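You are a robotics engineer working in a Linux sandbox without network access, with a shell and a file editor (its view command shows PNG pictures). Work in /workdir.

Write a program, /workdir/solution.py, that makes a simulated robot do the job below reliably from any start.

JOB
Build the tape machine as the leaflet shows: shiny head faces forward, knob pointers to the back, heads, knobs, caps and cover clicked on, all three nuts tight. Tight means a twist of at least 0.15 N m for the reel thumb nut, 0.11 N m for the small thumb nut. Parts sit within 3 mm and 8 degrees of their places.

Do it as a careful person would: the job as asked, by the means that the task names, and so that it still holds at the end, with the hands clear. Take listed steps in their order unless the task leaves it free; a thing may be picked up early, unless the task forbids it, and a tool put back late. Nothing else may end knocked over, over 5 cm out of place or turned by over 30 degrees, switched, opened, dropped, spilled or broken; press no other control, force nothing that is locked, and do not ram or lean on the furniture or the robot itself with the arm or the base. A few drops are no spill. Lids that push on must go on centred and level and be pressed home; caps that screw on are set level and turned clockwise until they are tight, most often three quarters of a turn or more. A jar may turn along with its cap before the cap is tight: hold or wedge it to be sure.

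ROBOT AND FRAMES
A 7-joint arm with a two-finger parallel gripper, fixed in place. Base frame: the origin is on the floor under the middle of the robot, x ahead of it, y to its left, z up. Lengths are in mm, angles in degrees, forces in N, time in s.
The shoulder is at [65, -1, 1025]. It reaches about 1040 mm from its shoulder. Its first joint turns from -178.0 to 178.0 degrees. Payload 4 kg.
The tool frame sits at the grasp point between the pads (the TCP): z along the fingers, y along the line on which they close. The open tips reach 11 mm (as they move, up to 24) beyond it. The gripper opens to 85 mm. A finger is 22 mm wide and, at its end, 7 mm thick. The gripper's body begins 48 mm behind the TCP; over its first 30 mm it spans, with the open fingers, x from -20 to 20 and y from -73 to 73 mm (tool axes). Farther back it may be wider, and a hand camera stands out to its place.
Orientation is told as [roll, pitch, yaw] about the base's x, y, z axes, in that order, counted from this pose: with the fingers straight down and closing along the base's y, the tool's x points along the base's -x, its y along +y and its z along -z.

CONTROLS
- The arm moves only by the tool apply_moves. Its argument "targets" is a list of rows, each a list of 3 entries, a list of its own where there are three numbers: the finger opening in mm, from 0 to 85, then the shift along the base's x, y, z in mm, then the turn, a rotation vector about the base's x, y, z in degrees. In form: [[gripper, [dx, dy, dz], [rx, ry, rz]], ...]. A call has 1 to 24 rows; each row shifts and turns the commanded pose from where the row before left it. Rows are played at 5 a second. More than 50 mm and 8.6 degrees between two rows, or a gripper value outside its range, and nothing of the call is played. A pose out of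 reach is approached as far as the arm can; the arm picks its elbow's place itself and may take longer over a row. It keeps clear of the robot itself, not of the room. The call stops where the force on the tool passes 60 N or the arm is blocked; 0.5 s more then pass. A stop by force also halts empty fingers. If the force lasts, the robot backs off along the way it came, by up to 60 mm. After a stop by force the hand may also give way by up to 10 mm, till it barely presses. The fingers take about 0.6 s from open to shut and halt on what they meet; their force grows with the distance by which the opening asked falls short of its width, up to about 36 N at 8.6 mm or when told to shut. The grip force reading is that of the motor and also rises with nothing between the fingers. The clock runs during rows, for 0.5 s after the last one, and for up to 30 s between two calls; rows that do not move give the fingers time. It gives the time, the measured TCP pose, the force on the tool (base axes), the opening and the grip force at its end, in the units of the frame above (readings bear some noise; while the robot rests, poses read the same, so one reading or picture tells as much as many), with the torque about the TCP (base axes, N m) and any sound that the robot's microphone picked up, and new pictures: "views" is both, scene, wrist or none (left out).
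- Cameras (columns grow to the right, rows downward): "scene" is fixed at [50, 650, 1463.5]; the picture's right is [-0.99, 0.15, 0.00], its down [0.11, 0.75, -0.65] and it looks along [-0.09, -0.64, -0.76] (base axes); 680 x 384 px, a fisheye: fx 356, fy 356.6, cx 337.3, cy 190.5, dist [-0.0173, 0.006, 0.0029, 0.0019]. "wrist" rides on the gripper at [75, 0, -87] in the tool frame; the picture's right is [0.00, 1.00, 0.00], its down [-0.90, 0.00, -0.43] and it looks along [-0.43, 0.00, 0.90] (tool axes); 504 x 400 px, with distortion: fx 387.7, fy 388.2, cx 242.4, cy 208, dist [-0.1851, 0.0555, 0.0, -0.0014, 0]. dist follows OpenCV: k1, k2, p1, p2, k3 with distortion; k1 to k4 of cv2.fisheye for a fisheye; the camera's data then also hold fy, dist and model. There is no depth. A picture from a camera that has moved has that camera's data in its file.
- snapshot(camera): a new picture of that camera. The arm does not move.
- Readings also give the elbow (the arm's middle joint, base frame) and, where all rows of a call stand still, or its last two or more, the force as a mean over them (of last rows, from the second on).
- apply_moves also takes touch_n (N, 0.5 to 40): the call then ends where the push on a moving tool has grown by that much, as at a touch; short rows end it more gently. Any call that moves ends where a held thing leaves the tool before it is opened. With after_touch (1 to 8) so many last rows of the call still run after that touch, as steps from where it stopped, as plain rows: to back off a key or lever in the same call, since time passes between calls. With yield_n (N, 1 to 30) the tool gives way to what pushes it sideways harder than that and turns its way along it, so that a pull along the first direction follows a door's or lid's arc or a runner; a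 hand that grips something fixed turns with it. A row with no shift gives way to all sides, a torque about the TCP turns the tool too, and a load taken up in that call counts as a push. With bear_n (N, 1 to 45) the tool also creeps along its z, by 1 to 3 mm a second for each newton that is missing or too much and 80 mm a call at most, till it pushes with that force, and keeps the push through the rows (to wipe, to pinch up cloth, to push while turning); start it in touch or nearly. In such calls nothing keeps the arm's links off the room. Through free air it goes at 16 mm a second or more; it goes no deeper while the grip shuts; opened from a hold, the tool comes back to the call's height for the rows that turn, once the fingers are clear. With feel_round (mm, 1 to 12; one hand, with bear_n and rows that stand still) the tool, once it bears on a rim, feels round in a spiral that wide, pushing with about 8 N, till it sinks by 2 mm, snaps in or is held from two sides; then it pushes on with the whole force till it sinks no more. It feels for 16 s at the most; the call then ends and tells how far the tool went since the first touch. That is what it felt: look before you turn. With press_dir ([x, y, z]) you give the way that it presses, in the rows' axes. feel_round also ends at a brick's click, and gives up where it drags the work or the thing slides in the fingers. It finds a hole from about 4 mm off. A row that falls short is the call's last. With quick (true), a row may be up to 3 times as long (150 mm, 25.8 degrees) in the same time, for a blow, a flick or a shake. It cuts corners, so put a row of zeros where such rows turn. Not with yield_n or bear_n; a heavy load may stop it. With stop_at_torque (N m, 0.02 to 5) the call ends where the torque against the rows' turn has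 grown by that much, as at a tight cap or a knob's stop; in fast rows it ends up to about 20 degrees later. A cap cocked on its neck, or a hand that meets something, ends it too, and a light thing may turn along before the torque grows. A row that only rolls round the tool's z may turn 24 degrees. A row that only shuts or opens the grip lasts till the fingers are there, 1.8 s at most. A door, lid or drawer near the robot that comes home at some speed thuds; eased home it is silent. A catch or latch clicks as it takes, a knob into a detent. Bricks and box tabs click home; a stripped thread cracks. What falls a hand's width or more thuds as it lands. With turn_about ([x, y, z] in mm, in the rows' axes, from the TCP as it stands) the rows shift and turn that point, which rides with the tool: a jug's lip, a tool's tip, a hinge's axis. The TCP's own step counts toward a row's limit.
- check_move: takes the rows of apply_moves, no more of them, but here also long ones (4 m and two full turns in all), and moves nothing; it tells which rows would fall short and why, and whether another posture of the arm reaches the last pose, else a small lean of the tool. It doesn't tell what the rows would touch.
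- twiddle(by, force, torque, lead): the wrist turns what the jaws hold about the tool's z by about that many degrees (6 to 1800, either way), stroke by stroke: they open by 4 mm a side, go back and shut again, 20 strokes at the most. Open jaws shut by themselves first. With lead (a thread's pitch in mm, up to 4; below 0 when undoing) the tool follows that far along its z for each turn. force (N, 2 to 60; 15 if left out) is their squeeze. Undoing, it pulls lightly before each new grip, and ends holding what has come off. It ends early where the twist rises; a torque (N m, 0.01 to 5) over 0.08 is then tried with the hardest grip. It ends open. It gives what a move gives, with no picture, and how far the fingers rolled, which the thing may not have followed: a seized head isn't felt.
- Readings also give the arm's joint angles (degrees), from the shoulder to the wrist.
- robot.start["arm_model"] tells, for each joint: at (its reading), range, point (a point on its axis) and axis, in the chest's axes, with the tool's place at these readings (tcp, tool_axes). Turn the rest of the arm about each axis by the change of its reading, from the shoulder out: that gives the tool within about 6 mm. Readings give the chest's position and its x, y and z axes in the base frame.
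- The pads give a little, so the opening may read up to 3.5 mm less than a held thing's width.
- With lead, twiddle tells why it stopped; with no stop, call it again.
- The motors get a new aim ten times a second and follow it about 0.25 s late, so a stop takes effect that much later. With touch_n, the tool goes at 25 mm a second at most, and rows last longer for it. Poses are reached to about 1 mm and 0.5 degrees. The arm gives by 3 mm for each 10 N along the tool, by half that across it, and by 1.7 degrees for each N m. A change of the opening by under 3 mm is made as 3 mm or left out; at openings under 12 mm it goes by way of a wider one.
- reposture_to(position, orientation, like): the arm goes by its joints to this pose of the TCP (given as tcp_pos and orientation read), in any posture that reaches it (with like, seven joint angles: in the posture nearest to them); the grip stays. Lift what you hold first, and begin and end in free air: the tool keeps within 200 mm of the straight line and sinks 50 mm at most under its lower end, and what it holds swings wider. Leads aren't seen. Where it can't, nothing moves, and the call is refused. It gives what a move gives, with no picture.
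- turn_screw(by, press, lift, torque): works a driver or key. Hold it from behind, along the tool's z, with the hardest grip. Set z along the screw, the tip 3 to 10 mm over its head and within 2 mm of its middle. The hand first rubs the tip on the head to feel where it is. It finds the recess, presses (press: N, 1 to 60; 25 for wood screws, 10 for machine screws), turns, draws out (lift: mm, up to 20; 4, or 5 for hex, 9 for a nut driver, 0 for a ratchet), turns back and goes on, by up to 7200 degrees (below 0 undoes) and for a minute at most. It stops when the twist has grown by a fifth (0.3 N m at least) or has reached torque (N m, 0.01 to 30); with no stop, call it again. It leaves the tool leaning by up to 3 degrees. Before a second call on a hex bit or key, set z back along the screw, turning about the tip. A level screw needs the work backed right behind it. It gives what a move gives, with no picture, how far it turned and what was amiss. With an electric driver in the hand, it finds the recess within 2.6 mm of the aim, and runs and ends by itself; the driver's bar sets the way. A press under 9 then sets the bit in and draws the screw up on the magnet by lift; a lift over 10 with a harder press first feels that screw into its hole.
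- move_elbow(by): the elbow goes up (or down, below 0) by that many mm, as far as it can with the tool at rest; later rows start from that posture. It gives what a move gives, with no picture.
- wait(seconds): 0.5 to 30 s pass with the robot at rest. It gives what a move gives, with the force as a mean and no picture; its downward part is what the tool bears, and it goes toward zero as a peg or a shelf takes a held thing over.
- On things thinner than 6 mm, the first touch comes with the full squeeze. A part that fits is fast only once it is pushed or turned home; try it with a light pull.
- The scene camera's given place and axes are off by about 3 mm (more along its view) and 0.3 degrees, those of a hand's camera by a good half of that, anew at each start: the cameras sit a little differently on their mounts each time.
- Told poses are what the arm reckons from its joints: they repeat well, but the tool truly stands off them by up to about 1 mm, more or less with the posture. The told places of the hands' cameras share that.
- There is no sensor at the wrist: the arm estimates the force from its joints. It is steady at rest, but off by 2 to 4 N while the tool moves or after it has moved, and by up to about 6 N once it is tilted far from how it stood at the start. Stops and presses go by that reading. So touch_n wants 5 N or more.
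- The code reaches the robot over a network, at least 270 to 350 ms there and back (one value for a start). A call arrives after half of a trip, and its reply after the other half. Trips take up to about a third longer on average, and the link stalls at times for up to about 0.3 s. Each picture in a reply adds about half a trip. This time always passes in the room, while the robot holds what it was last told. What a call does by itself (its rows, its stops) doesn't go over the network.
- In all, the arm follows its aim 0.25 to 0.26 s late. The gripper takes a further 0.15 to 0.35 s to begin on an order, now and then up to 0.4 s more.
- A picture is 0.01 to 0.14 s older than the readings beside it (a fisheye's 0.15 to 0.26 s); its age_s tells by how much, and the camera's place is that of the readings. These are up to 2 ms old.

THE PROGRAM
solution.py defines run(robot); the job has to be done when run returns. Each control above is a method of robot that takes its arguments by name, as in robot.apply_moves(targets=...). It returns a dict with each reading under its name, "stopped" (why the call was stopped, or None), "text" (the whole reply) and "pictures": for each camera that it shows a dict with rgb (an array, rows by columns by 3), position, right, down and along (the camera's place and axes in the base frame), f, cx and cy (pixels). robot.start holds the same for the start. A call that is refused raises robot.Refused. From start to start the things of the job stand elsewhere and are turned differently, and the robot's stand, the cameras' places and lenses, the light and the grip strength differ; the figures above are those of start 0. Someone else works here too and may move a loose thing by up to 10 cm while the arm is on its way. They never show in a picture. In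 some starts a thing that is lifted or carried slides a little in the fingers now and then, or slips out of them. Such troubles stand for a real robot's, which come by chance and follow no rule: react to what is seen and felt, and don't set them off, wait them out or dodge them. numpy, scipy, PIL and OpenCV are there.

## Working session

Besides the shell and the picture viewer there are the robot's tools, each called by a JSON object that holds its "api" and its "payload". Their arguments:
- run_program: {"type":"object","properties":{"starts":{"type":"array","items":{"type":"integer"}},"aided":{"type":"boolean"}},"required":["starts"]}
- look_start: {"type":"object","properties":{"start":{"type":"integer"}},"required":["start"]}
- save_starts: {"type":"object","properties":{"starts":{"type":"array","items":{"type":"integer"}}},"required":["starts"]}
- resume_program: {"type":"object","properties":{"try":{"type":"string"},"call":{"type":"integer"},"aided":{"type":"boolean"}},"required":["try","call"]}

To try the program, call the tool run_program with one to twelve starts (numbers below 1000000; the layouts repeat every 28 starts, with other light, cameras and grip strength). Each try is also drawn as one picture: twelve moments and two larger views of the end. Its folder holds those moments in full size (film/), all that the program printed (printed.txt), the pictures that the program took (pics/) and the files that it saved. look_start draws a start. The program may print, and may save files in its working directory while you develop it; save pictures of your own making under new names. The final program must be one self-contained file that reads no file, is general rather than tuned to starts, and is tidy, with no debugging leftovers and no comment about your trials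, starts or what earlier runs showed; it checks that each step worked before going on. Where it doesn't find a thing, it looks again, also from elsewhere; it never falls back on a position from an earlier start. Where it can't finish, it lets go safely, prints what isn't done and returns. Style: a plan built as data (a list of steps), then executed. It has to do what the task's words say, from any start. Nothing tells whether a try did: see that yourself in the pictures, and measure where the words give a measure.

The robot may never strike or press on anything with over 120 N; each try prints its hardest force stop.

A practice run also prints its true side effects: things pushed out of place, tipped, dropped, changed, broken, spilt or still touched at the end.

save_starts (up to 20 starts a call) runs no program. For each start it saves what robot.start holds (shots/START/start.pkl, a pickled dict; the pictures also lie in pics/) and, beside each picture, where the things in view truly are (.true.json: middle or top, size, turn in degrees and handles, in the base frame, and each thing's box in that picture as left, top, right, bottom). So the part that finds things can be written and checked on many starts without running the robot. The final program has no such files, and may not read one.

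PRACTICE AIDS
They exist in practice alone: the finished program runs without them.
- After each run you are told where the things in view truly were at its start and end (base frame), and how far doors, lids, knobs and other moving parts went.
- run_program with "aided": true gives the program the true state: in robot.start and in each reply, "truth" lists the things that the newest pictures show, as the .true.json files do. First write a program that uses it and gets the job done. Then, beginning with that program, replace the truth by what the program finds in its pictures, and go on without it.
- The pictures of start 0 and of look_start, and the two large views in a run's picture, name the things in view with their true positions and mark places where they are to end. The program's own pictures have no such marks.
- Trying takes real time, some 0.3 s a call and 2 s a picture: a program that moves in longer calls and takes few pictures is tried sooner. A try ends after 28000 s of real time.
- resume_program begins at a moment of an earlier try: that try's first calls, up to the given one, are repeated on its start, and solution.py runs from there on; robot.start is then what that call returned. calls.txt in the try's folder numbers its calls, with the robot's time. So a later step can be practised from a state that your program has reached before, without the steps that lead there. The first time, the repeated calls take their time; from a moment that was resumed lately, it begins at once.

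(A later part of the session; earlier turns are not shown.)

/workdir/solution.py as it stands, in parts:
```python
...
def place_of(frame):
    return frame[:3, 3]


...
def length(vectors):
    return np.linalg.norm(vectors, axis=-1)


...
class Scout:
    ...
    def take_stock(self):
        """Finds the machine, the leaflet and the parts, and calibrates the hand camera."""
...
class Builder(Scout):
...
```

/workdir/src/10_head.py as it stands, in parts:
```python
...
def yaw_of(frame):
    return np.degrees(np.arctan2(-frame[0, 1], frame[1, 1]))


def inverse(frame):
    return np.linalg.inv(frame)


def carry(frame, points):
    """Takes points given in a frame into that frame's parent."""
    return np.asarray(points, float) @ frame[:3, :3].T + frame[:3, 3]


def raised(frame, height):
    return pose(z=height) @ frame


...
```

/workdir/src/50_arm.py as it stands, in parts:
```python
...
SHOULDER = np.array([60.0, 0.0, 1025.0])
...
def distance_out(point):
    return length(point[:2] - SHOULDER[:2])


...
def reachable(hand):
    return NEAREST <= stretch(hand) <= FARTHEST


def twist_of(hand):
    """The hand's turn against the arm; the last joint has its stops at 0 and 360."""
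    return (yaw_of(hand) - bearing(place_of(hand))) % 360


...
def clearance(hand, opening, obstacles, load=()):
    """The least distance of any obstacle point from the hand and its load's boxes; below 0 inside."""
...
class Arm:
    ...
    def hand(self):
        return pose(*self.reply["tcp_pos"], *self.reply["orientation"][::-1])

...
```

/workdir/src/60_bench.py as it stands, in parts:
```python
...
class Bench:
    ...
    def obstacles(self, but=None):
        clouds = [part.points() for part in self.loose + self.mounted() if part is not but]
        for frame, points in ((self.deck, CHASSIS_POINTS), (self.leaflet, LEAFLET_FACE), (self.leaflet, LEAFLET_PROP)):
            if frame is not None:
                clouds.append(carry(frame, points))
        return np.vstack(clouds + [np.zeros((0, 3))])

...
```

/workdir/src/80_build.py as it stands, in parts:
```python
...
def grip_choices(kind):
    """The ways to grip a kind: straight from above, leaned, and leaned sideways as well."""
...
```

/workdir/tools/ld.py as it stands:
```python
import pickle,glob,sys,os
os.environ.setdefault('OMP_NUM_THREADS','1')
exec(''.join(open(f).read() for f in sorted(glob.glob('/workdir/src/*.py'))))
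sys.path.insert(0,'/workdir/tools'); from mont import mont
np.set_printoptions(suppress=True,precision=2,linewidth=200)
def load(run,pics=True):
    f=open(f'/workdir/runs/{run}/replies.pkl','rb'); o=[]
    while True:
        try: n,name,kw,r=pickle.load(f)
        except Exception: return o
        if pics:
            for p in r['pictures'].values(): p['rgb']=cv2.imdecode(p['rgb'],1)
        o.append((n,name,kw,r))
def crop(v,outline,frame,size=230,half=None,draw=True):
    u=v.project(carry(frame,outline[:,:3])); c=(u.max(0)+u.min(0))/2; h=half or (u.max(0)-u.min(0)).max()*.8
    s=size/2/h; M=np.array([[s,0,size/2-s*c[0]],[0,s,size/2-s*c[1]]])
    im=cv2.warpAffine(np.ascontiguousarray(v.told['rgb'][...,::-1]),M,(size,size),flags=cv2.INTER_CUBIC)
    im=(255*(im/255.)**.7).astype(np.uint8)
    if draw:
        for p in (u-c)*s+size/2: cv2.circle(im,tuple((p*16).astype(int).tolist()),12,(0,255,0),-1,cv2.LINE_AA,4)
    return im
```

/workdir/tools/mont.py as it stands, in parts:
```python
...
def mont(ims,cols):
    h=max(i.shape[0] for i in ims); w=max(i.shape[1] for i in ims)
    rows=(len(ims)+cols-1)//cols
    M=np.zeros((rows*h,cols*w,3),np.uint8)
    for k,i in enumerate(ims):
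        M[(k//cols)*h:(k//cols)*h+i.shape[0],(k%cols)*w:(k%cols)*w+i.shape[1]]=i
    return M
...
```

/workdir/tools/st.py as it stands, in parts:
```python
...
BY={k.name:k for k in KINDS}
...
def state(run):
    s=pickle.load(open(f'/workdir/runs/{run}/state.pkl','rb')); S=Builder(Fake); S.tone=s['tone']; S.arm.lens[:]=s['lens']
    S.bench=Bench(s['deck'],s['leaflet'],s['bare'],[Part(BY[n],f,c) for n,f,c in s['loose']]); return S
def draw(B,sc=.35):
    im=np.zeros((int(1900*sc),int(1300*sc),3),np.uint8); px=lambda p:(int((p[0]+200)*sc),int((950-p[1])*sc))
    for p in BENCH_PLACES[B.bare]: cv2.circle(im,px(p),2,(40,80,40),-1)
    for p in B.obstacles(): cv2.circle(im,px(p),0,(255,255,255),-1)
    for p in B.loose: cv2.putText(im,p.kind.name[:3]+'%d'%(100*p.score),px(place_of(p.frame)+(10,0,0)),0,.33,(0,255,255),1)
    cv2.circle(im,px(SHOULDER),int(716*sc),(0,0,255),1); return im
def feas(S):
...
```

{"api": "run_program", "payload": {"starts": [2801,2802,2803,2804,2805,2806,2807,2808,2809,2810,2811,2812], "aided": true}}

```text
start 2801: the program crashed; ended at 71 s after 20 calls; force stops 0; side effects: none; picture: runs/016_start2801/film.png
truly, at the start (base frame, mm): tape machine chassis middle [461.0, 440.0, 792.0], turned 134.0 degrees; reel platter middle [466.0, 670.0, 745.0], turned -129.0 degrees; full reel middle [297.0, 625.0, 752.0], turned -49.0 degrees; guide roller middle [236.0, 533.0, 749.0], turned -90.0 degrees; reel platter middle [586.0, 114.0, 745.0], turned -69.0 degrees; empty reel middle [779.0, 151.0, 752.0], turned -60.0 degrees; guide roller middle [800.0, 267.0, 749.0], turned 175.0 degrees; rubber pinch roller middle [655.0, 305.0, 749.0], turned -170.0 degrees; reel thumb nut middle [156.0, 491.0, 747.0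], turned 156.0 degrees; roller cap middle [353.0, 700.0, 746.0], turned -96.0 degrees; speed knob middle [451.0, 227.0, 749.0], turned -33.0 degrees; reel thumb nut middle [515.0, 154.0, 747.0], turned 147.0 degrees; roller cap middle [391.0, 298.0, 746.0], turned 157.0 degrees; level knob middle [681.0, 359.0, 749.0], turned -51.0 degrees; erase head middle [107.0, 589.0, 750.0], turned -165.0 degrees; record head middle [667.0, 33.0, 750.0], turned -35.0 degrees
truly, at the end (base frame, mm): tape machine chassis middle [461.0, 440.0, 792.0], turned 134.0 degrees; reel platter middle [466.0, 670.0, 745.0], turned -129.0 degrees; full reel middle [297.0, 625.0, 752.0], turned -49.0 degrees; guide roller middle [236.0, 533.0, 749.0], turned -90.0 degrees; reel platter middle [586.0, 114.0, 745.0], turned -69.0 degrees; empty reel middle [779.0, 151.0, 752.0], turned -60.0 degrees; guide roller middle [800.0, 267.0, 749.0], turned 175.0 degrees; rubber pinch roller middle [655.0, 305.0, 749.0], turned -170.0 degrees; reel thumb nut middle [156.0, 491.0, 747.0], turned 156.0 degrees; roller cap middle [353.0, 700.0, 746.0], turned -96.0 degrees; speed knob middle [451.0, 227.0, 749.0], turned -33.0 degrees; reel thumb nut middle [515.0, 154.0, 747.0], turned 147.0 degrees; roller cap middle [391.0, 298.0, 746.0], turned 157.0 degrees; level knob middle [681.0, 359.0, 749.0], turned -51.0 degrees; erase head middle [107.0, 589.0, 750.0], turned -165.0 degrees; record head middle [667.0, 33.0, 750.0], turned -35.0 degrees
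Traceback (most recent call last):
  File "solution.py", line 1331, in run
    S.take_stock(); save_state(S,rb); A=S.arm
                    ^^^^^^^^^^
NameError: name 'save_state' is not defined

start 2802: the program crashed; ended at 69 s after 19 calls; force stops 0; side effects: none; picture: runs/016_start2802/film.png
truly, at the start (base frame, mm): tape machine chassis middle [305.0, 470.0, 792.0], turned -45.0 degrees; reel platter middle [382.0, 695.0, 745.0], turned -163.0 degrees; full reel middle [-10.0, 748.0, 752.0], turned -102.0 degrees; guide roller middle [149.0, 680.0, 749.0], turned -130.0 degrees; reel platter middle [543.0, 506.0, 745.0], turned -174.0 degrees; empty reel middle [600.0, 339.0, 752.0], turned -55.0 degrees; guide roller middle [348.0, 218.0, 749.0], turned -21.0 degrees; rubber pinch roller middle [409.0, 196.0, 749.0], turned 87.0 degrees; reel thumb nut middle [132.0, 434.0, 747.0], turned -79.0 degrees; speed knob middle [81.0, 679.0, 749.0], turned 124.0 degrees; reel thumb nut middle [412.0, 618.0, 747.0], turned -146.0 degrees; roller cap middle [558.0, 426.0, 746.0], turned -38.0 degrees; level knob middle [173.0, 380.0, 749.0], turned 38.0 degrees; erase head middle [-105.0, 622.0, 750.0], turned 52.0 degrees; record head middle [221.0, 324.0, 750.0], turned 86.0 degrees; playback head middle [125.0, 607.0, 750.0], turned -111.0 degrees
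truly, at the end (base frame, mm): tape machine chassis middle [305.0, 470.0, 792.0], turned -45.0 degrees; reel platter middle [382.0, 695.0, 745.0], turned -163.0 degrees; full reel middle [-10.0, 748.0, 752.0], turned -102.0 degrees; guide roller middle [149.0, 680.0, 749.0], turned -130.0 degrees; reel platter middle [543.0, 506.0, 745.0], turned -174.0 degrees; empty reel middle [600.0, 339.0, 752.0], turned -55.0 degrees; guide roller middle [348.0, 218.0, 749.0], turned -21.0 degrees; rubber pinch roller middle [409.0, 196.0, 749.0], turned 87.0 degrees; reel thumb nut middle [132.0, 434.0, 747.0], turned -79.0 degrees; roller cap middle [322.0, 778.0, 746.0], turned 35.0 degrees; speed knob middle [81.0, 679.0, 749.0], turned 124.0 degrees; reel thumb nut middle [412.0, 618.0, 747.0], turned -146.0 degrees; roller cap middle [558.0, 426.0, 746.0], turned -38.0 degrees; level knob middle [173.0, 380.0, 749.0], turned 38.0 degrees; erase head middle [-105.0, 622.0, 750.0], turned 52.0 degrees; record head middle [221.0, 324.0, 750.0], turned 86.0 degrees
Traceback (most recent call last):
  File "solution.py", line 1331, in run
    S.take_stock(); save_state(S,rb); A=S.arm
                    ^^^^^^^^^^
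NameError: name 'save_state' is not defined

start 2803: the program crashed; ended at 71 s after 19 calls; force stops 0; side effects: none; picture: runs/016_start2803/film.png
truly, at the start (base frame, mm): tape machine chassis middle [341.0, 458.0, 792.0], turned -46.0 degrees; reel platter middle [478.0, 557.0, 745.0], turned -28.0 degrees; full reel middle [134.0, 723.0, 752.0], turned -45.0 degrees; guide roller middle [392.0, 737.0, 749.0], turned 99.0 degrees; reel platter middle [677.0, 385.0, 745.0], turned 79.0 degrees; empty reel middle [814.0, 338.0, 752.0], turned -166.0 degrees; guide roller middle [463.0, 245.0, 749.0], turned 13.0 degrees; rubber pinch roller middle [676.0, 166.0, 749.0], turned -42.0 degrees; reel thumb nut middle [425.0, 610.0, 747.0], turned -9.0 degrees; roller cap middle [173.0, 603.0, 746.0], turned 176.0 degrees; speed knob middle [61.0, 477.0, 749.0], turned -8.0 degrees; reel thumb nut middle [377.0, 201.0, 747.0], turned 47.0 degrees; roller cap middle [521.0, 266.0, 746.0], turned -14.0 degrees; level knob middle [201.0, 370.0, 749.0], turned 43.0 degrees; erase head middle [339.0, 678.0, 750.0], turned -147.0 degrees; record head middle [611.0, 272.0, 750.0], turned -29.0 degrees
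truly, at the end (base frame, mm): tape machine chassis middle [341.0, 458.0, 792.0], turned -46.0 degrees; reel platter middle [478.0, 557.0, 745.0], turned -28.0 degrees; full reel middle [134.0, 723.0, 752.0], turned -45.0 degrees; guide roller middle [392.0, 737.0, 749.0], turned 99.0 degrees; reel platter middle [677.0, 385.0, 745.0], turned 79.0 degrees; empty reel middle [814.0, 338.0, 752.0], turned -166.0 degrees; guide roller middle [463.0, 245.0, 749.0], turned 13.0 degrees; reel thumb nut middle [425.0, 610.0, 747.0], turned -9.0 degrees; roller cap middle [173.0, 603.0, 746.0], turned 176.0 degrees; speed knob middle [61.0, 477.0, 749.0], turned -8.0 degrees; reel thumb nut middle [377.0, 201.0, 747.0], turned 47.0 degrees; roller cap middle [521.0, 266.0, 746.0], turned -14.0 degrees; level knob middle [201.0, 370.0, 749.0], turned 43.0 degrees; erase head middle [339.0, 678.0, 750.0], turned -147.0 degrees; record head middle [611.0, 272.0, 750.0], turned -29.0 degrees; playback head middle [291.0, 298.0, 750.0], turned 12.0 degrees
Traceback (most recent call last):
  File "solution.py", line 1331, in run
    S.take_stock(); save_state(S,rb); A=S.arm
                    ^^^^^^^^^^
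NameError: name 'save_state' is not defined

start 2804: the program crashed; ended at 69 s after 18 calls; force stops 0; side effects: none; picture: runs/016_start2804/film.png
truly, at the start (base frame, mm): tape machine chassis middle [466.0, 366.0, 792.0], turned 140.0 degrees; reel platter middle [457.0, 617.0, 745.0], turned 40.0 degrees; full reel middle [199.0, 640.0, 752.0], turned -89.0 degrees; guide roller middle [269.0, 488.0, 749.0], turned -78.0 degrees; reel platter middle [594.0, 106.0, 745.0], turned 123.0 degrees; empty reel middle [851.0, 148.0, 752.0], turned 36.0 degrees; guide roller middle [518.0, 17.0, 749.0], turned -124.0 degrees; rubber pinch roller middle [674.0, 200.0, 749.0], turned -40.0 degrees; reel thumb nut middle [193.0, 343.0, 747.0], turned 148.0 degrees; roller cap middle [413.0, 202.0, 746.0], turned -76.0 degrees; speed knob middle [192.0, 472.0, 749.0], turned 44.0 degrees; reel thumb nut middle [332.0, 196.0, 747.0], turned -77.0 degrees; roller cap middle [698.0, 61.0, 746.0], turned -180.0 degrees; level knob middle [733.0, 15.0, 749.0], turned 37.0 degrees; erase head middle [221.0, 406.0, 750.0], turned 162.0 degrees; record head middle [569.0, 168.0, 750.0], turned -100.0 degrees
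truly, at the end (base frame, mm): tape machine chassis middle [466.0, 366.0, 792.0], turned 140.0 degrees; reel platter middle [457.0, 617.0, 745.0], turned 40.0 degrees; full reel middle [199.0, 640.0, 752.0], turned -89.0 degrees; guide roller middle [269.0, 488.0, 749.0], turned -78.0 degrees; reel platter middle [594.0, 106.0, 745.0], turned 123.0 degrees; empty reel middle [851.0, 148.0, 752.0], turned 36.0 degrees; guide roller middle [518.0, 17.0, 749.0], turned -124.0 degrees; rubber pinch roller middle [674.0, 200.0, 749.0], turned -40.0 degrees; reel thumb nut middle [193.0, 343.0, 747.0], turned 148.0 degrees; roller cap middle [413.0, 202.0, 746.0], turned -76.0 degrees; speed knob middle [192.0, 472.0, 749.0], turned 44.0 degrees; reel thumb nut middle [332.0, 196.0, 747.0], turned -77.0 degrees; roller cap middle [698.0, 61.0, 746.0], turned -180.0 degrees; level knob middle [733.0, 15.0, 749.0], turned 37.0 degrees; erase head middle [221.0, 406.0, 750.0], turned 162.0 degrees; record head middle [569.0, 168.0, 750.0], turned -100.0 degrees
Traceback (most recent call last):
  File "solution.py", line 1331, in run
    S.take_stock(); save_state(S,rb); A=S.arm
                    ^^^^^^^^^^
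NameError: name 'save_state' is not defined

start 2805: the program crashed; ended at 75 s after 20 calls; force stops 0; side effects: none; picture: runs/016_start2805/film.png
truly, at the start (base frame, mm): tape machine chassis middle [453.0, -30.0, 792.0], turned -88.0 degrees; reel platter middle [511.0, 209.0, 745.0], turned -179.0 degrees; full reel middle [579.0, 345.0, 752.0], turned -59.0 degrees; guide roller middle [612.0, 171.0, 749.0], turned 19.0 degrees; reel platter middle [382.0, -269.0, 745.0], turned 75.0 degrees; empty reel middle [621.0, -377.0, 752.0], turned 16.0 degrees; guide roller middle [670.0, -57.0, 749.0], turned -148.0 degrees; rubber pinch roller middle [276.0, -20.0, 749.0], turned -136.0 degrees; reel thumb nut middle [409.0, -380.0, 747.0], turned -69.0 degrees; roller cap middle [424.0, -498.0, 746.0], turned -24.0 degrees; level knob middle [688.0, -207.0, 749.0], turned -97.0 degrees; erase head middle [625.0, 90.0, 750.0], turned -90.0 degrees; record head middle [311.0, -246.0, 750.0], turned -71.0 degrees; playback head middle [670.0, 63.0, 750.0], turned -171.0 degrees; small thumb nut middle [342.0, -406.0, 746.0], turned -3.0 degrees; head cover middle [352.0, 416.0, 745.0], turned 97.0 degrees
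truly, at the end (base frame, mm): tape machine chassis middle [453.0, -30.0, 792.0], turned -88.0 degrees; reel platter middle [511.0, 209.0, 745.0], turned -179.0 degrees; full reel middle [579.0, 345.0, 752.0], turned -59.0 degrees; guide roller middle [612.0, 171.0, 749.0], turned 19.0 degrees; reel platter middle [382.0, -269.0, 745.0], turned 75.0 degrees; empty reel middle [621.0, -377.0, 752.0], turned 16.0 degrees; guide roller middle [670.0, -57.0, 749.0], turned -148.0 degrees; rubber pinch roller middle [276.0, -20.0, 749.0], turned -136.0 degrees; reel thumb nut middle [409.0, -380.0, 747.0], turned -69.0 degrees; roller cap middle [424.0, -498.0, 746.0], turned -24.0 degrees; level knob middle [688.0, -207.0, 749.0], turned -97.0 degrees; erase head middle [625.0, 90.0, 750.0], turned -90.0 degrees; record head middle [311.0, -246.0, 750.0], turned -71.0 degrees; playback head middle [670.0, 63.0, 750.0], turned -171.0 degrees; small thumb nut middle [342.0, -406.0, 746.0], turned -3.0 degrees; head cover middle [352.0, 416.0, 745.0], turned 97.0 degrees
Traceback (most recent call last):
  File "solution.py", line 1331, in run
    S.take_stock(); save_state(S,rb); A=S.arm
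                    ^^^^^^^^^^
NameError: name 'save_state' is not defined

start 2806: the program crashed; ended at 71 s after 19 calls; force stops 0; side effects: none; picture: runs/016_start2806/film.png
truly, at the start (base frame, mm): tape machine chassis middle [462.0, 121.0, 792.0], turned 85.0 degrees; reel platter middle [433.0, 543.0, 745.0], turned 60.0 degrees; full reel middle [522.0, 401.0, 752.0], turned 159.0 degrees; guide roller middle [422.0, 465.0, 749.0], turned 48.0 degrees; reel platter middle [607.0, -147.0, 745.0], turned 10.0 degrees; empty reel middle [630.0, -281.0, 752.0], turned 53.0 degrees; guide roller middle [364.0, -144.0, 749.0], turned -14.0 degrees; rubber pinch roller middle [371.0, -251.0, 749.0], turned -124.0 degrees; reel thumb nut middle [681.0, 118.0, 747.0], turned -17.0 degrees; speed knob middle [619.0, 222.0, 749.0], turned -117.0 degrees; reel thumb nut middle [442.0, -147.0, 747.0], turned -2.0 degrees; roller cap middle [455.0, -342.0, 746.0], turned -147.0 degrees; level knob middle [520.0, -120.0, 749.0], turned 154.0 degrees; erase head middle [268.0, 178.0, 750.0], turned -75.0 degrees; record head middle [623.0, 24.0, 750.0], turned 168.0 degrees; playback head middle [396.0, 378.0, 750.0], turned 42.0 degrees
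truly, at the end (base frame, mm): tape machine chassis middle [462.0, 121.0, 792.0], turned 85.0 degrees; reel platter middle [433.0, 543.0, 745.0], turned 60.0 degrees; full reel middle [522.0, 401.0, 752.0], turned 159.0 degrees; reel platter middle [607.0, -147.0, 745.0], turned 10.0 degrees; empty reel middle [630.0, -281.0, 752.0], turned 53.0 degrees; guide roller middle [364.0, -144.0, 749.0], turned -14.0 degrees; rubber pinch roller middle [371.0, -251.0, 749.0], turned -124.0 degrees; reel thumb nut middle [681.0, 118.0, 747.0], turned -17.0 degrees; speed knob middle [619.0, 222.0, 749.0], turned -117.0 degrees; reel thumb nut middle [442.0, -147.0, 747.0], turned -2.0 degrees; roller cap middle [455.0, -342.0, 746.0], turned -147.0 degrees; level knob middle [520.0, -120.0, 749.0], turned 154.0 degrees; erase head middle [268.0, 178.0, 750.0], turned -75.0 degrees; record head middle [623.0, 24.0, 750.0], turned 168.0 degrees; playback head middle [396.0, 378.0, 750.0], turned 42.0 degrees; small thumb nut middle [519.0, -277.0, 746.0], turned -79.0 degrees
Traceback (most recent call last):
  File "solution.py", line 1331, in run
    S.take_stock(); save_state(S,rb); A=S.arm
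                    ^^^^^^^^^^
NameError: name 'save_state' is not defined

start 2807: the program crashed; ended at 64 s after 18 calls; force stops 0; side effects: none; picture: runs/016_start2807/film.png
truly, at the start (base frame, mm): tape machine chassis middle [327.0, -347.0, 792.0], turned 46.0 degrees; reel platter middle [545.0, -379.0, 745.0], turned -77.0 degrees; full reel middle [744.0, -193.0, 752.0], turned -35.0 degrees; guide roller middle [645.0, -134.0, 749.0], turned 127.0 degrees; reel platter middle [15.0, -487.0, 745.0], turned 138.0 degrees; empty reel middle [324.0, -656.0, 752.0], turned -144.0 degrees; guide roller middle [-32.0, -576.0, 749.0], turned 180.0 degrees; rubber pinch roller middle [233.0, -715.0, 749.0], turned -40.0 degrees; reel thumb nut middle [642.0, -424.0, 747.0], turned -26.0 degrees; speed knob middle [493.0, -485.0, 749.0], turned -127.0 degrees; reel thumb nut middle [133.0, -532.0, 747.0], turned -109.0 degrees; roller cap middle [144.0, -447.0, 746.0], turned -144.0 degrees; level knob middle [117.0, -809.0, 749.0], turned 176.0 degrees; erase head middle [498.0, -168.0, 750.0], turned -162.0 degrees; record head middle [89.0, -606.0, 750.0], turned -134.0 degrees; playback head middle [265.0, -199.0, 750.0], turned 98.0 degrees
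truly, at the end (base frame, mm): tape machine chassis middle [327.0, -347.0, 792.0], turned 46.0 degrees; reel platter middle [545.0, -379.0, 745.0], turned -77.0 degrees; full reel middle [744.0, -193.0, 752.0], turned -35.0 degrees; guide roller middle [645.0, -134.0, 749.0], turned 127.0 degrees; reel platter middle [15.0, -487.0, 745.0], turned 138.0 degrees; empty reel middle [324.0, -656.0, 752.0], turned -144.0 degrees; guide roller middle [-32.0, -576.0, 749.0], turned 180.0 degrees; rubber pinch roller middle [233.0, -715.0, 749.0], turned -40.0 degrees; reel thumb nut middle [642.0, -424.0, 747.0], turned -26.0 degrees; roller cap middle [479.0, -224.0, 746.0], turned 69.0 degrees; speed knob middle [493.0, -485.0, 749.0], turned -127.0 degrees; reel thumb nut middle [133.0, -532.0, 747.0], turned -109.0 degrees; roller cap middle [144.0, -447.0, 746.0], turned -144.0 degrees; level knob middle [117.0, -809.0, 749.0], turned 176.0 degrees; erase head middle [498.0, -168.0, 750.0], turned -162.0 degrees; record head middle [89.0, -606.0, 750.0], turned -134.0 degrees
Traceback (most recent call last):
  File "solution.py", line 1331, in run
    S.take_stock(); save_state(S,rb); A=S.arm
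                    ^^^^^^^^^^
NameError: name 'save_state' is not defined

start 2808: the program crashed; ended at 81 s after 20 calls; force stops 0; side effects: none; picture: runs/016_start2808/film.png
truly, at the start (base frame, mm): tape machine chassis middle [414.0, 371.0, 792.0], turned -45.0 degrees; reel platter middle [229.0, 529.0, 745.0], turned 16.0 degrees; full reel middle [560.0, 481.0, 752.0], turned -42.0 degrees; guide roller middle [276.0, 584.0, 749.0], turned -136.0 degrees; reel platter middle [647.0, 15.0, 745.0], turned -43.0 degrees; empty reel middle [701.0, 201.0, 752.0], turned 48.0 degrees; guide roller middle [553.0, 207.0, 749.0], turned -100.0 degrees; rubber pinch roller middle [471.0, 121.0, 749.0], turned 60.0 degrees; reel thumb nut middle [151.0, 379.0, 747.0], turned -174.0 degrees; speed knob middle [160.0, 461.0, 749.0], turned -53.0 degrees; reel thumb nut middle [617.0, 270.0, 747.0], turned 139.0 degrees; roller cap middle [610.0, 94.0, 746.0], turned -105.0 degrees; level knob middle [407.0, 163.0, 749.0], turned 106.0 degrees; erase head middle [329.0, 228.0, 750.0], turned 131.0 degrees; record head middle [683.0, 402.0, 750.0], turned -122.0 degrees; playback head middle [94.0, 498.0, 750.0], turned 40.0 degrees
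truly, at the end (base frame, mm): tape machine chassis middle [414.0, 371.0, 792.0], turned -45.0 degrees; reel platter middle [229.0, 529.0, 745.0], turned 16.0 degrees; full reel middle [560.0, 481.0, 752.0], turned -42.0 degrees; guide roller middle [276.0, 584.0, 749.0], turned -136.0 degrees; reel platter middle [647.0, 15.0, 745.0], turned -43.0 degrees; empty reel middle [701.0, 201.0, 752.0], turned 48.0 degrees; guide roller middle [553.0, 207.0, 749.0], turned -100.0 degrees; rubber pinch roller middle [471.0, 121.0, 749.0], turned 60.0 degrees; reel thumb nut middle [151.0, 379.0, 747.0], turned -174.0 degrees; roller cap middle [478.0, 526.0, 746.0], turned 162.0 degrees; speed knob middle [160.0, 461.0, 749.0], turned -53.0 degrees; reel thumb nut middle [617.0, 270.0, 747.0], turned 139.0 degrees; roller cap middle [610.0, 94.0, 746.0], turned -105.0 degrees; level knob middle [407.0, 163.0, 749.0], turned 106.0 degrees; erase head middle [329.0, 228.0, 750.0], turned 131.0 degrees; record head middle [683.0, 402.0, 750.0], turned -122.0 degrees
Traceback (most recent call last):
  File "solution.py", line 1331, in run
    S.take_stock(); save_state(S,rb); A=S.arm
                    ^^^^^^^^^^
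NameError: name 'save_state' is not defined

start 2809: the program crashed; ended at 72 s after 19 calls; force stops 0; side effects: none; picture: runs/016_start2809/film.png
truly, at the start (base frame, mm): tape machine chassis middle [507.0, 188.0, 792.0], turned -88.0 degrees; reel platter middle [545.0, 657.0, 745.0], turned -94.0 degrees; full reel middle [590.0, 512.0, 752.0], turned -90.0 degrees; guide roller middle [549.0, 397.0, 749.0], turned 88.0 degrees; reel platter middle [693.0, 123.0, 745.0], turned 84.0 degrees; empty reel middle [693.0, -204.0, 752.0], turned 127.0 degrees; guide roller middle [463.0, -185.0, 749.0], turned -96.0 degrees; rubber pinch roller middle [543.0, -34.0, 749.0], turned -23.0 degrees; reel thumb nut middle [674.0, 367.0, 747.0], turned -33.0 degrees; roller cap middle [408.0, 624.0, 746.0], turned 126.0 degrees; speed knob middle [667.0, 191.0, 749.0], turned -6.0 degrees; reel thumb nut middle [604.0, -89.0, 747.0], turned 118.0 degrees; roller cap middle [715.0, 62.0, 746.0], turned -116.0 degrees; level knob middle [346.0, 224.0, 749.0], turned 151.0 degrees; erase head middle [696.0, 474.0, 750.0], turned 19.0 degrees; record head middle [524.0, -214.0, 750.0], turned -130.0 degrees
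truly, at the end (base frame, mm): tape machine chassis middle [507.0, 188.0, 792.0], turned -88.0 degrees; reel platter middle [545.0, 657.0, 745.0], turned -94.0 degrees; full reel middle [590.0, 512.0, 752.0], turned -90.0 degrees; guide roller middle [549.0, 397.0, 749.0], turned 88.0 degrees; reel platter middle [693.0, 123.0, 745.0], turned 84.0 degrees; empty reel middle [693.0, -204.0, 752.0], turned 127.0 degrees; reel thumb nut middle [674.0, 367.0, 747.0], turned -33.0 degrees; roller cap middle [408.0, 624.0, 746.0], turned 126.0 degrees; speed knob middle [667.0, 191.0, 749.0], turned -6.0 degrees; reel thumb nut middle [604.0, -89.0, 747.0], turned 118.0 degrees; roller cap middle [715.0, 62.0, 746.0], turned -116.0 degrees; level knob middle [346.0, 224.0, 749.0], turned 151.0 degrees; erase head middle [696.0, 474.0, 750.0], turned 19.0 degrees; record head middle [524.0, -214.0, 750.0], turned -130.0 degrees; playback head middle [364.0, 316.0, 750.0], turned 2.0 degrees; head cover middle [429.0, 419.0, 745.0], turned 4.0 degrees
Traceback (most recent call last):
  File "solution.py", line 1331, in run
    S.take_stock(); save_state(S,rb); A=S.arm
                    ^^^^^^^^^^
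NameError: name 'save_state' is not defined

start 2810: the program crashed; ended at 70 s after 19 calls; force stops 0; side effects: none; picture: runs/016_start2810/film.png
truly, at the start (base frame, mm): tape machine chassis middle [338.0, 378.0, 792.0], turned -45.0 degrees; reel platter middle [329.0, 696.0, 745.0], turned 55.0 degrees; full reel middle [-28.0, 588.0, 752.0], turned 58.0 degrees; guide roller middle [307.0, 622.0, 749.0], turned -121.0 degrees; reel platter middle [478.0, 474.0, 745.0], turned 22.0 degrees; empty reel middle [727.0, 198.0, 752.0], turned 63.0 degrees; guide roller middle [424.0, 97.0, 749.0], turned -10.0 degrees; rubber pinch roller middle [486.0, 130.0, 749.0], turned 128.0 degrees; reel thumb nut middle [247.0, 217.0, 747.0], turned -74.0 degrees; roller cap middle [243.0, 679.0, 746.0], turned -164.0 degrees; speed knob middle [211.0, 289.0, 749.0], turned 162.0 degrees; reel thumb nut middle [300.0, 189.0, 747.0], turned 8.0 degrees; roller cap middle [383.0, 123.0, 746.0], turned 30.0 degrees; level knob middle [581.0, 55.0, 749.0], turned 78.0 degrees; erase head middle [254.0, 730.0, 750.0], turned -121.0 degrees; record head middle [469.0, 74.0, 750.0], turned -133.0 degrees
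truly, at the end (base frame, mm): tape machine chassis middle [338.0, 378.0, 792.0], turned -45.0 degrees; reel platter middle [329.0, 696.0, 745.0], turned 55.0 degrees; full reel middle [-28.0, 588.0, 752.0], turned 58.0 degrees; guide roller middle [307.0, 622.0, 749.0], turned -121.0 degrees; reel platter middle [478.0, 474.0, 745.0], turned 22.0 degrees; empty reel middle [727.0, 198.0, 752.0], turned 63.0 degrees; guide roller middle [424.0, 97.0, 749.0], turned -10.0 degrees; rubber pinch roller middle [486.0, 130.0, 749.0], turned 128.0 degrees; reel thumb nut middle [247.0, 217.0, 747.0], turned -74.0 degrees; roller cap middle [243.0, 679.0, 746.0], turned -164.0 degrees; speed knob middle [211.0, 289.0, 749.0], turned 162.0 degrees; reel thumb nut middle [300.0, 189.0, 747.0], turned 8.0 degrees; roller cap middle [383.0, 123.0, 746.0], turned 30.0 degrees; erase head middle [254.0, 730.0, 750.0], turned -121.0 degrees; record head middle [469.0, 74.0, 750.0], turned -133.0 degrees; playback head middle [162.0, 566.0, 750.0], turned 26.0 degrees
Traceback (most recent call last):
  File "solution.py", line 1331, in run
    S.take_stock(); save_state(S,rb); A=S.arm
                    ^^^^^^^^^^
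NameError: name 'save_state' is not defined

start 2811: the program crashed; ended at 71 s after 18 calls; force stops 0; side effects: none; picture: runs/016_start2811/film.png
truly, at the start (base frame, mm): tape machine chassis middle [455.0, -30.0, 792.0], turned -90.0 degrees; reel platter middle [638.0, 191.0, 745.0], turned -128.0 degrees; full reel middle [567.0, 332.0, 752.0], turned -139.0 degrees; guide roller middle [435.0, 177.0, 749.0], turned 79.0 degrees; reel platter middle [404.0, -312.0, 745.0], turned -148.0 degrees; empty reel middle [469.0, -454.0, 752.0], turned 145.0 degrees; guide roller middle [272.0, -295.0, 749.0], turned -26.0 degrees; rubber pinch roller middle [302.0, -418.0, 749.0], turned 64.0 degrees; reel thumb nut middle [311.0, 319.0, 747.0], turned -145.0 degrees; roller cap middle [618.0, 106.0, 746.0], turned -68.0 degrees; speed knob middle [468.0, 317.0, 749.0], turned 89.0 degrees; reel thumb nut middle [657.0, -3.0, 747.0], turned -36.0 degrees; roller cap middle [559.0, -321.0, 746.0], turned 113.0 degrees; level knob middle [674.0, -87.0, 749.0], turned 107.0 degrees; erase head middle [385.0, 187.0, 750.0], turned 147.0 degrees; record head middle [508.0, -257.0, 750.0], turned -136.0 degrees
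truly, at the end (base frame, mm): tape machine chassis middle [455.0, -30.0, 792.0], turned -90.0 degrees; reel platter middle [638.0, 191.0, 745.0], turned -128.0 degrees; full reel middle [567.0, 332.0, 752.0], turned -139.0 degrees; guide roller middle [435.0, 177.0, 749.0], turned 79.0 degrees; reel platter middle [404.0, -312.0, 745.0], turned -148.0 degrees; empty reel middle [469.0, -454.0, 752.0], turned 145.0 degrees; guide roller middle [272.0, -295.0, 749.0], turned -26.0 degrees; rubber pinch roller middle [302.0, -418.0, 749.0], turned 64.0 degrees; reel thumb nut middle [311.0, 319.0, 747.0], turned -145.0 degrees; roller cap middle [618.0, 106.0, 746.0], turned -68.0 degrees; speed knob middle [468.0, 317.0, 749.0], turned 89.0 degrees; reel thumb nut middle [657.0, -3.0, 747.0], turned -36.0 degrees; roller cap middle [559.0, -321.0, 746.0], turned 113.0 degrees; level knob middle [674.0, -87.0, 749.0], turned 107.0 degrees; erase head middle [385.0, 187.0, 750.0], turned 147.0 degrees; record head middle [508.0, -257.0, 750.0], turned -136.0 degrees
Traceback (most recent call last):
  File "solution.py", line 1331, in run
    S.take_stock(); save_state(S,rb); A=S.arm
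                    ^^^^^^^^^^
NameError: name 'save_state' is not defined

start 2812: the program crashed; ended at 73 s after 20 calls; force stops 0; side effects: none; picture: runs/016_start2812/film.png
truly, at the start (base frame, mm): tape machine chassis middle [321.0, 479.0, 792.0], turned -139.0 degrees; reel platter middle [257.0, 668.0, 745.0], turned -28.0 degrees; full reel middle [91.0, 806.0, 752.0], turned 42.0 degrees; guide roller middle [69.0, 545.0, 749.0], turned -124.0 degrees; reel platter middle [516.0, 411.0, 745.0], turned -129.0 degrees; empty reel middle [678.0, 254.0, 752.0], turned -163.0 degrees; guide roller middle [411.0, 215.0, 749.0], turned 13.0 degrees; rubber pinch roller middle [586.0, 42.0, 749.0], turned -57.0 degrees; reel thumb nut middle [115.0, 386.0, 747.0], turned 74.0 degrees; roller cap middle [-34.0, 510.0, 746.0], turned -169.0 degrees; speed knob middle [315.0, 720.0, 749.0], turned 59.0 degrees; reel thumb nut middle [561.0, 132.0, 747.0], turned 80.0 degrees; roller cap middle [481.0, 176.0, 746.0], turned 114.0 degrees; level knob middle [395.0, 270.0, 749.0], turned -160.0 degrees; erase head middle [89.0, 488.0, 750.0], turned -88.0 degrees; record head middle [473.0, 343.0, 750.0], turned -134.0 degrees
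truly, at the end (base frame, mm): tape machine chassis middle [321.0, 479.0, 792.0], turned -139.0 degrees; reel platter middle [257.0, 668.0, 745.0], turned -28.0 degrees; full reel middle [91.0, 806.0, 752.0], turned 42.0 degrees; guide roller middle [69.0, 545.0, 749.0], turned -124.0 degrees; reel platter middle [516.0, 411.0, 745.0], turned -129.0 degrees; empty reel middle [678.0, 254.0, 752.0], turned -163.0 degrees; guide roller middle [411.0, 215.0, 749.0], turned 13.0 degrees; rubber pinch roller middle [586.0, 42.0, 749.0], turned -57.0 degrees; roller cap middle [-34.0, 510.0, 746.0], turned -169.0 degrees; speed knob middle [315.0, 720.0, 749.0], turned 59.0 degrees; reel thumb nut middle [561.0, 132.0, 747.0], turned 80.0 degrees; roller cap middle [481.0, 176.0, 746.0], turned 114.0 degrees; level knob middle [395.0, 270.0, 749.0], turned -160.0 degrees; erase head middle [89.0, 488.0, 750.0], turned -88.0 degrees; record head middle [473.0, 343.0, 750.0], turned -134.0 degrees; playback head middle [187.0, 561.0, 750.0], turned 6.0 degrees
Traceback (most recent call last):
  File "solution.py", line 1331, in run
    S.take_stock(); save_state(S,rb); A=S.arm
                    ^^^^^^^^^^
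NameError: name 'save_state' is not defined
```

```bash
cd /workdir; sed -n '/^def save_state/,/^def run/p' dev/e6.py | head -3 >> dev/rec.py; tail -4 dev/rec.py | cut -c1-80
cat > tools/chk.py <<'E'
import ast,builtins,sys,symtable
src=open('/workdir/solution.py').read(); top=symtable.symtable(src,'s','exec')
known={s.get_name() for s in top.get_symbols() if s.is_assigned() or s.is_imported()}|set(dir(builtins)); used=set()
def walk(t):
    for s in t.get_symbols():
        if s.is_referenced() and (s.is_global() or t is top):
            used.add(s.get_name())
            if s.get_name() not in known: print('UNDEFINED',s.get_name(),'in',t.get_name())
    for c in t.get_children(): walk(c)
walk(top)
tree=ast.parse(src); attrs={n.attr for n in ast.walk(tree) if isinstance(n,ast.Attribute)}
defs={n.name for n in ast.walk(tree) if isinstance(n,ast.FunctionDef)}|{n.attr for n in ast.walk(tree) if isinstance(n,ast.Attribute) and isinstance(n.ctx,ast.Store)}|{n.target.id for n in ast.walk(tree) if isinstance(n,ast.AnnAssign)}
for n in ast.walk(tree):
    if isinstance(n,ast.Attribute):
        v=n.value; o=v.id if isinstance(v,ast.Name) else v.attr if isinstance(v,ast.Attribute) else None
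        if o in('self','arm','bench','kind','step','part','view','grip','S','A','load') and n.attr not in defs: print('NO ATTR',o,n.attr,n.lineno)
if len(sys.argv)>1: print('unused:',sorted((known-set(dir(builtins))-used)|{d for d in defs if d not in attrs and d not in used and not d.startswith('__')}))
E
cat mk.sh; echo 'python3 /workdir/tools/chk.py' >> mk.sh; ./mk.sh dev/rec.py dev/e8.py; sort -k2 -n /tmp/mon.log | tail -2
cat > tools/rp.py <<'E'
exec(open('/workdir/tools/st.py').read().split("if __name__")[0])
class Replay:
    def __init__(s,run): s.R=load(run); s.start=s.R[0][3]; s.i=0
    def __getattr__(s,name):
        def f(**kw): s.i+=1; assert s.R[s.i][1]==name; return s.R[s.i][3]
        return f
if __name__=='__main__':
  for run in sys.argv[1:]:
    r=Replay(run); S=Builder(r); S.take_stock(); B=S.bench
    T={(t['name'],tuple(t['centre'])) for x in r.R for t in x[3].get('truth') or [] if t['name'] in BY}
    pickle.dump(dict(lens=S.arm.lens,tone=S.tone,deck=B.deck,leaflet=B.leaflet,bare=B.bare,loose=[(p.kind.name,p.frame,p.score) for p in B.loose]),open(f'/workdir/runs/{run}/state.pkl','wb'))
    hit=lambda n,c,p:p.kind.name==n and length(place_of(p.frame)[:2]-c[:2])<7
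    print(run,len(T),'leaflet',B.leaflet is not None,'missed',[(n,c[:2]) for n,c in T if not any(hit(n,c,p) for p in B.loose)],'false',[(p.kind.name,place_of(p.frame)[:2].round(),round(p.score,2)) for p in B.loose if not any(hit(n,c,p) for n,c in T)])
    print('    ',feas(S),flush=True)
E
(python3 tools/rp.py 016_start280{1..6} > /tmp/a.txt 2>&1 &  python3 tools/rp.py 016_start280{7..9} 016_start281{0..2} > /tmp/b.txt 2>&1; wait); cat /tmp/a.txt /tmp/b.txt | sed 's/np.float64//g; s/array//g'
```

```text
        return f
def save_state(S,rb,name='state.pkl'):
    B=S.bench
    pickle.dump(dict(lens=S.arm.lens,tone=S.tone,deck=B.deck,leaflet=B.leaflet,b
#!/bin/bash
# ./mk.sh [dev files...] : src + dev files -> solution.py
cd /workdir; cat src/*.py "$@" > solution.py; python3 -m py_compile solution.py
016_start2801 15 leaflet True missed [] false [('head cover', ([212., 758.]), (0.67)), ('small thumb nut', ([636., -15.]), (0.59)), ('playback head', ([182., 603.]), (0.45))]
     ['level knob r718 lean6 roll0', 'guide roll r787 lean18 roll0', 'roller cap r447 lean12 roll0', 'roller cap r759 lean12 roll0', 'head cover r773 lean12 roll0', 'reel platt r784 lean18 roll0', 'empty reel r734 lean6 roll0']
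016_start2802 17 leaflet True missed [('small thumb nut', (551.0, 124.0))] false [('head cover', ([ -3., 591.]), (0.77)), ('guide roller', ([552., 124.]), (0.72)), ('head cover', ([643., 672.]), (0.1)), ('erase head', ([-27., 512.]), (0.08))]
     ['record hea r362 lean18 roll0', 'playback h r611 lean0 roll0', 'missing small thumb nut', 'roller cap r821 lean24 roll0', 'reel platt r767 lean12 roll0', 'full reel r751 lean12 roll0', 'reel thumb r712 lean6 roll0']
016_start2803 16 leaflet True missed [] false [('head cover', ([  7., 633.]), (0.7)), ('small thumb nut', ([547., 341.]), (0.57))]
     ['erase head r731 lean6 roll0', 'playback h r378 lean30 roll0', 'guide roll r807 lean18 roll0', 'reel platt r727 lean6 roll0', 'full reel r725 lean6 roll0', 'empty reel r824 lean24 roll0', 'reel thumb r709 lean6 roll0']
016_start2804 16 leaflet True missed [] false [('head cover', ([ 55., 552.]), (0.63)), ('small thumb nut', ([637.,  57.]), (0.53))]
     ['record hea r539 lean-18 roll0', 'playback h r381 lean0 roll0', 'reel platt r734 lean6 roll0', 'empty reel r804 lean18 roll0']
016_start2805 18 leaflet True missed [] false []
     ['erase head r575 lean0 roll0', 'rubber pin r216 lean42 roll0']
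016_start2806 16 leaflet True missed [] false [('head cover', ([327., 402.]), (0.68)), ('guide roller', ([ 520., -277.]), (0.67))]
     ['missing small thumb nut']
016_start2807 16 leaflet True missed [] false [('head cover', ([517., -38.]), (0.7)), ('small thumb nut', ([ 200., -558.]), (0.65))]
     ['NO playback head r284', 'level knob r809 lean18 roll0', 'rubber pin r734 lean6 roll0', 'full reel r711 lean6 roll0', 'empty reel r705 lean6 roll0', 'reel thumb r719 lean6 roll0']
016_start2808 16 leaflet True missed [] false [('head cover', ([ 91., 702.]), (0.74)), ('small thumb nut', ([575., 115.]), (0.73))]
     ['erase head r350 lean0 roll0', 'record hea r743 lean12 roll0']
016_start2809 15 leaflet True missed [] false [('head cover', ([430., 418.]), (0.7)), ('small thumb nut', ([346., -81.]), (0.65)), ('playback head', ([364., 318.]), (0.41))]
     ['erase head r793 lean18 roll0', 'roller cap r713 lean6 roll0', 'reel platt r816 lean24 roll0', 'full reel r736 lean6 roll0', 'reel thumb r715 lean6 roll0']
016_start2810 15 leaflet True missed [] false [('guide roller', ([564., 355.]), (0.58)), ('head cover', ([ 97., 494.]), (0.54)), ('playback head', ([162., 567.]), (0.47))]
     ['erase head r754 lean12 roll0', 'missing small thumb nut', 'reel platt r746 lean12 roll0']
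016_start2811 18 leaflet True missed [] false []
     ['erase head r373 lean0 roll0', 'NO head cover r245']
016_start2812 15 leaflet True missed [] false [('head cover', ([ 68., 683.]), (0.72)), ('guide roller', ([351., 285.]), (0.59)), ('playback head', ([189., 562.]), (0.46))]
     ['erase head r487 lean0 roll0', 'playback h r577 lean-24 roll0', 'speed knob r763 lean12 roll0', 'missing small thumb nut', 'full reel r805 lean18 roll0']sort: cannot read: /tmp/mon.log: No such file or directory
```

```bash
cd /workdir; cat > /tmp/q.py <<'E'
exec(open('/workdir/tools/st.py').read().split("if __name__")[0])
ims=[]
for run,name in (('016_start2807','playback head'),('016_start2811','head cover'),('016_start2802','playback head'),('016_start2805','rubber pinch roller'),('016_start2803','playback head'),('016_start2804','record head')):
    S=state(run); B=S.bench; p=[p for p in B.loose if p.kind.name==name][0]
    l=inverse(B.deck)@p.frame; print(run,name,place_of(l),yaw_of(l),'r',distance_out(place_of(p.frame)),'robot',carry(inverse(B.deck),SHOULDER))
    O=B.obstacles(p); best=[]
    for g in sum(grip_choices(p.kind),[]):
        h=p.frame@g.hand; best.append((round(min(clearance(raised(h,z),g.width+8,O) for z in(0,12,30,60)),1),reachable(h) and reachable(raised(h,60)),round(twist_of(h)),Rotation.from_matrix(g.hand[:3,:3]).as_euler('xyz',degrees=True).round()))
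    print(sorted(best,key=lambda b:-b[0])[:2]); print(sorted([b for b in best if b[1] and abs(b[2]-180)<160],key=lambda b:-b[0])[:2])
    im=draw(B,.9); c=place_of(p.frame); x,y=int((c[0]+200)*.9),int((950-c[1])*.9); ims.append(im[y-170:y+170,x-170:x+170].copy())
cv2.imwrite('/workdir/v/a.png',mont(ims,3))
E
python3 /tmp/q.py | sed 's/np.float64//g; s/array//g; s/np.True_/T/g; s/np.False_/F/g'
```

```text
016_start2807 playback head [ 62.89 148.44 -58.14] 51.48221543263224 r 283.6886462670105 robot [ 65.66 432.11 226.86]
[((16.6), F, 148, ([-10.,  48.,   0.])), ((16.3), F, 147, ([-10.,  36.,   0.]))]
[((-3.4), T, 141, ([0., 6., 0.])), ((-3.4), T, 321, ([  0.,  -6., 180.]))]
016_start2811 head cover [ -57.71 -151.98  -57.98] 171.3815124729068 r 244.5192697751489 robot [ -29.43 -394.85  227.02]
[((-1.7), F, 71, ([-10., -30.,  -0.])), ((-1.7), F, 251, ([ 10.,  30., 180.]))]
[((-5.8), T, 77, ([-10.,  24.,  -0.])), ((-5.8), T, 78, ([-10.,  30.,   0.]))]
016_start2802 playback head [-221.88  -30.57  -57.94] -64.87705787666309 r 610.5908246550512 robot [ 163.45 -504.21  227.06]
[(30.0, T, 255, ([  0., -18.,  90.])), (30.0, T, 75, ([  0.,  18., -90.]))]
[(30.0, T, 255, ([  0., -18.,  90.])), (30.0, T, 75, ([  0.,  18., -90.]))]
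016_start2805 rubber pinch roller [ -13.75 -176.9   -58.08] 88.41871094233201 r 216.2410613152152 robot [ -39.81 -391.57  226.92]
[(30.0, F, 5, ([0., 0., 0.])), (30.0, F, 5, ([ 0., -6.,  0.]))]
[((19.2), T, 185, ([-10.,  -6., 180.])), ((14.0), T, 253, ([  -5.,   48., -120.]))]
016_start2803 playback head [  78.18 -145.34  -58.05] 57.93246557151013 r 378.11602889937575 robot [ 134.85 -519.18  226.95]
[((17.8), F, 146, ([-10.,  48., 180.])), ((17.4), F, 324, ([ 10., -30.,   0.]))]
[((14.8), T, 134, ([  5.,  48., 180.])), ((12.8), T, 321, ([  5., -24.,   0.]))]
016_start2804 record head [-208.35   83.59  -58.  ] 119.50145300333746 r 539.3498184434073 robot [ 75.49 542.21 227.  ]
[((14.3), T, 248, ([-10.,  36.,   0.])), ((14.0), T, 68, ([ 10., -36., 180.]))]
[((14.3), T, 248, ([-10.,  36.,   0.])), ((14.0), T, 68, ([ 10., -36., 180.]))]
```

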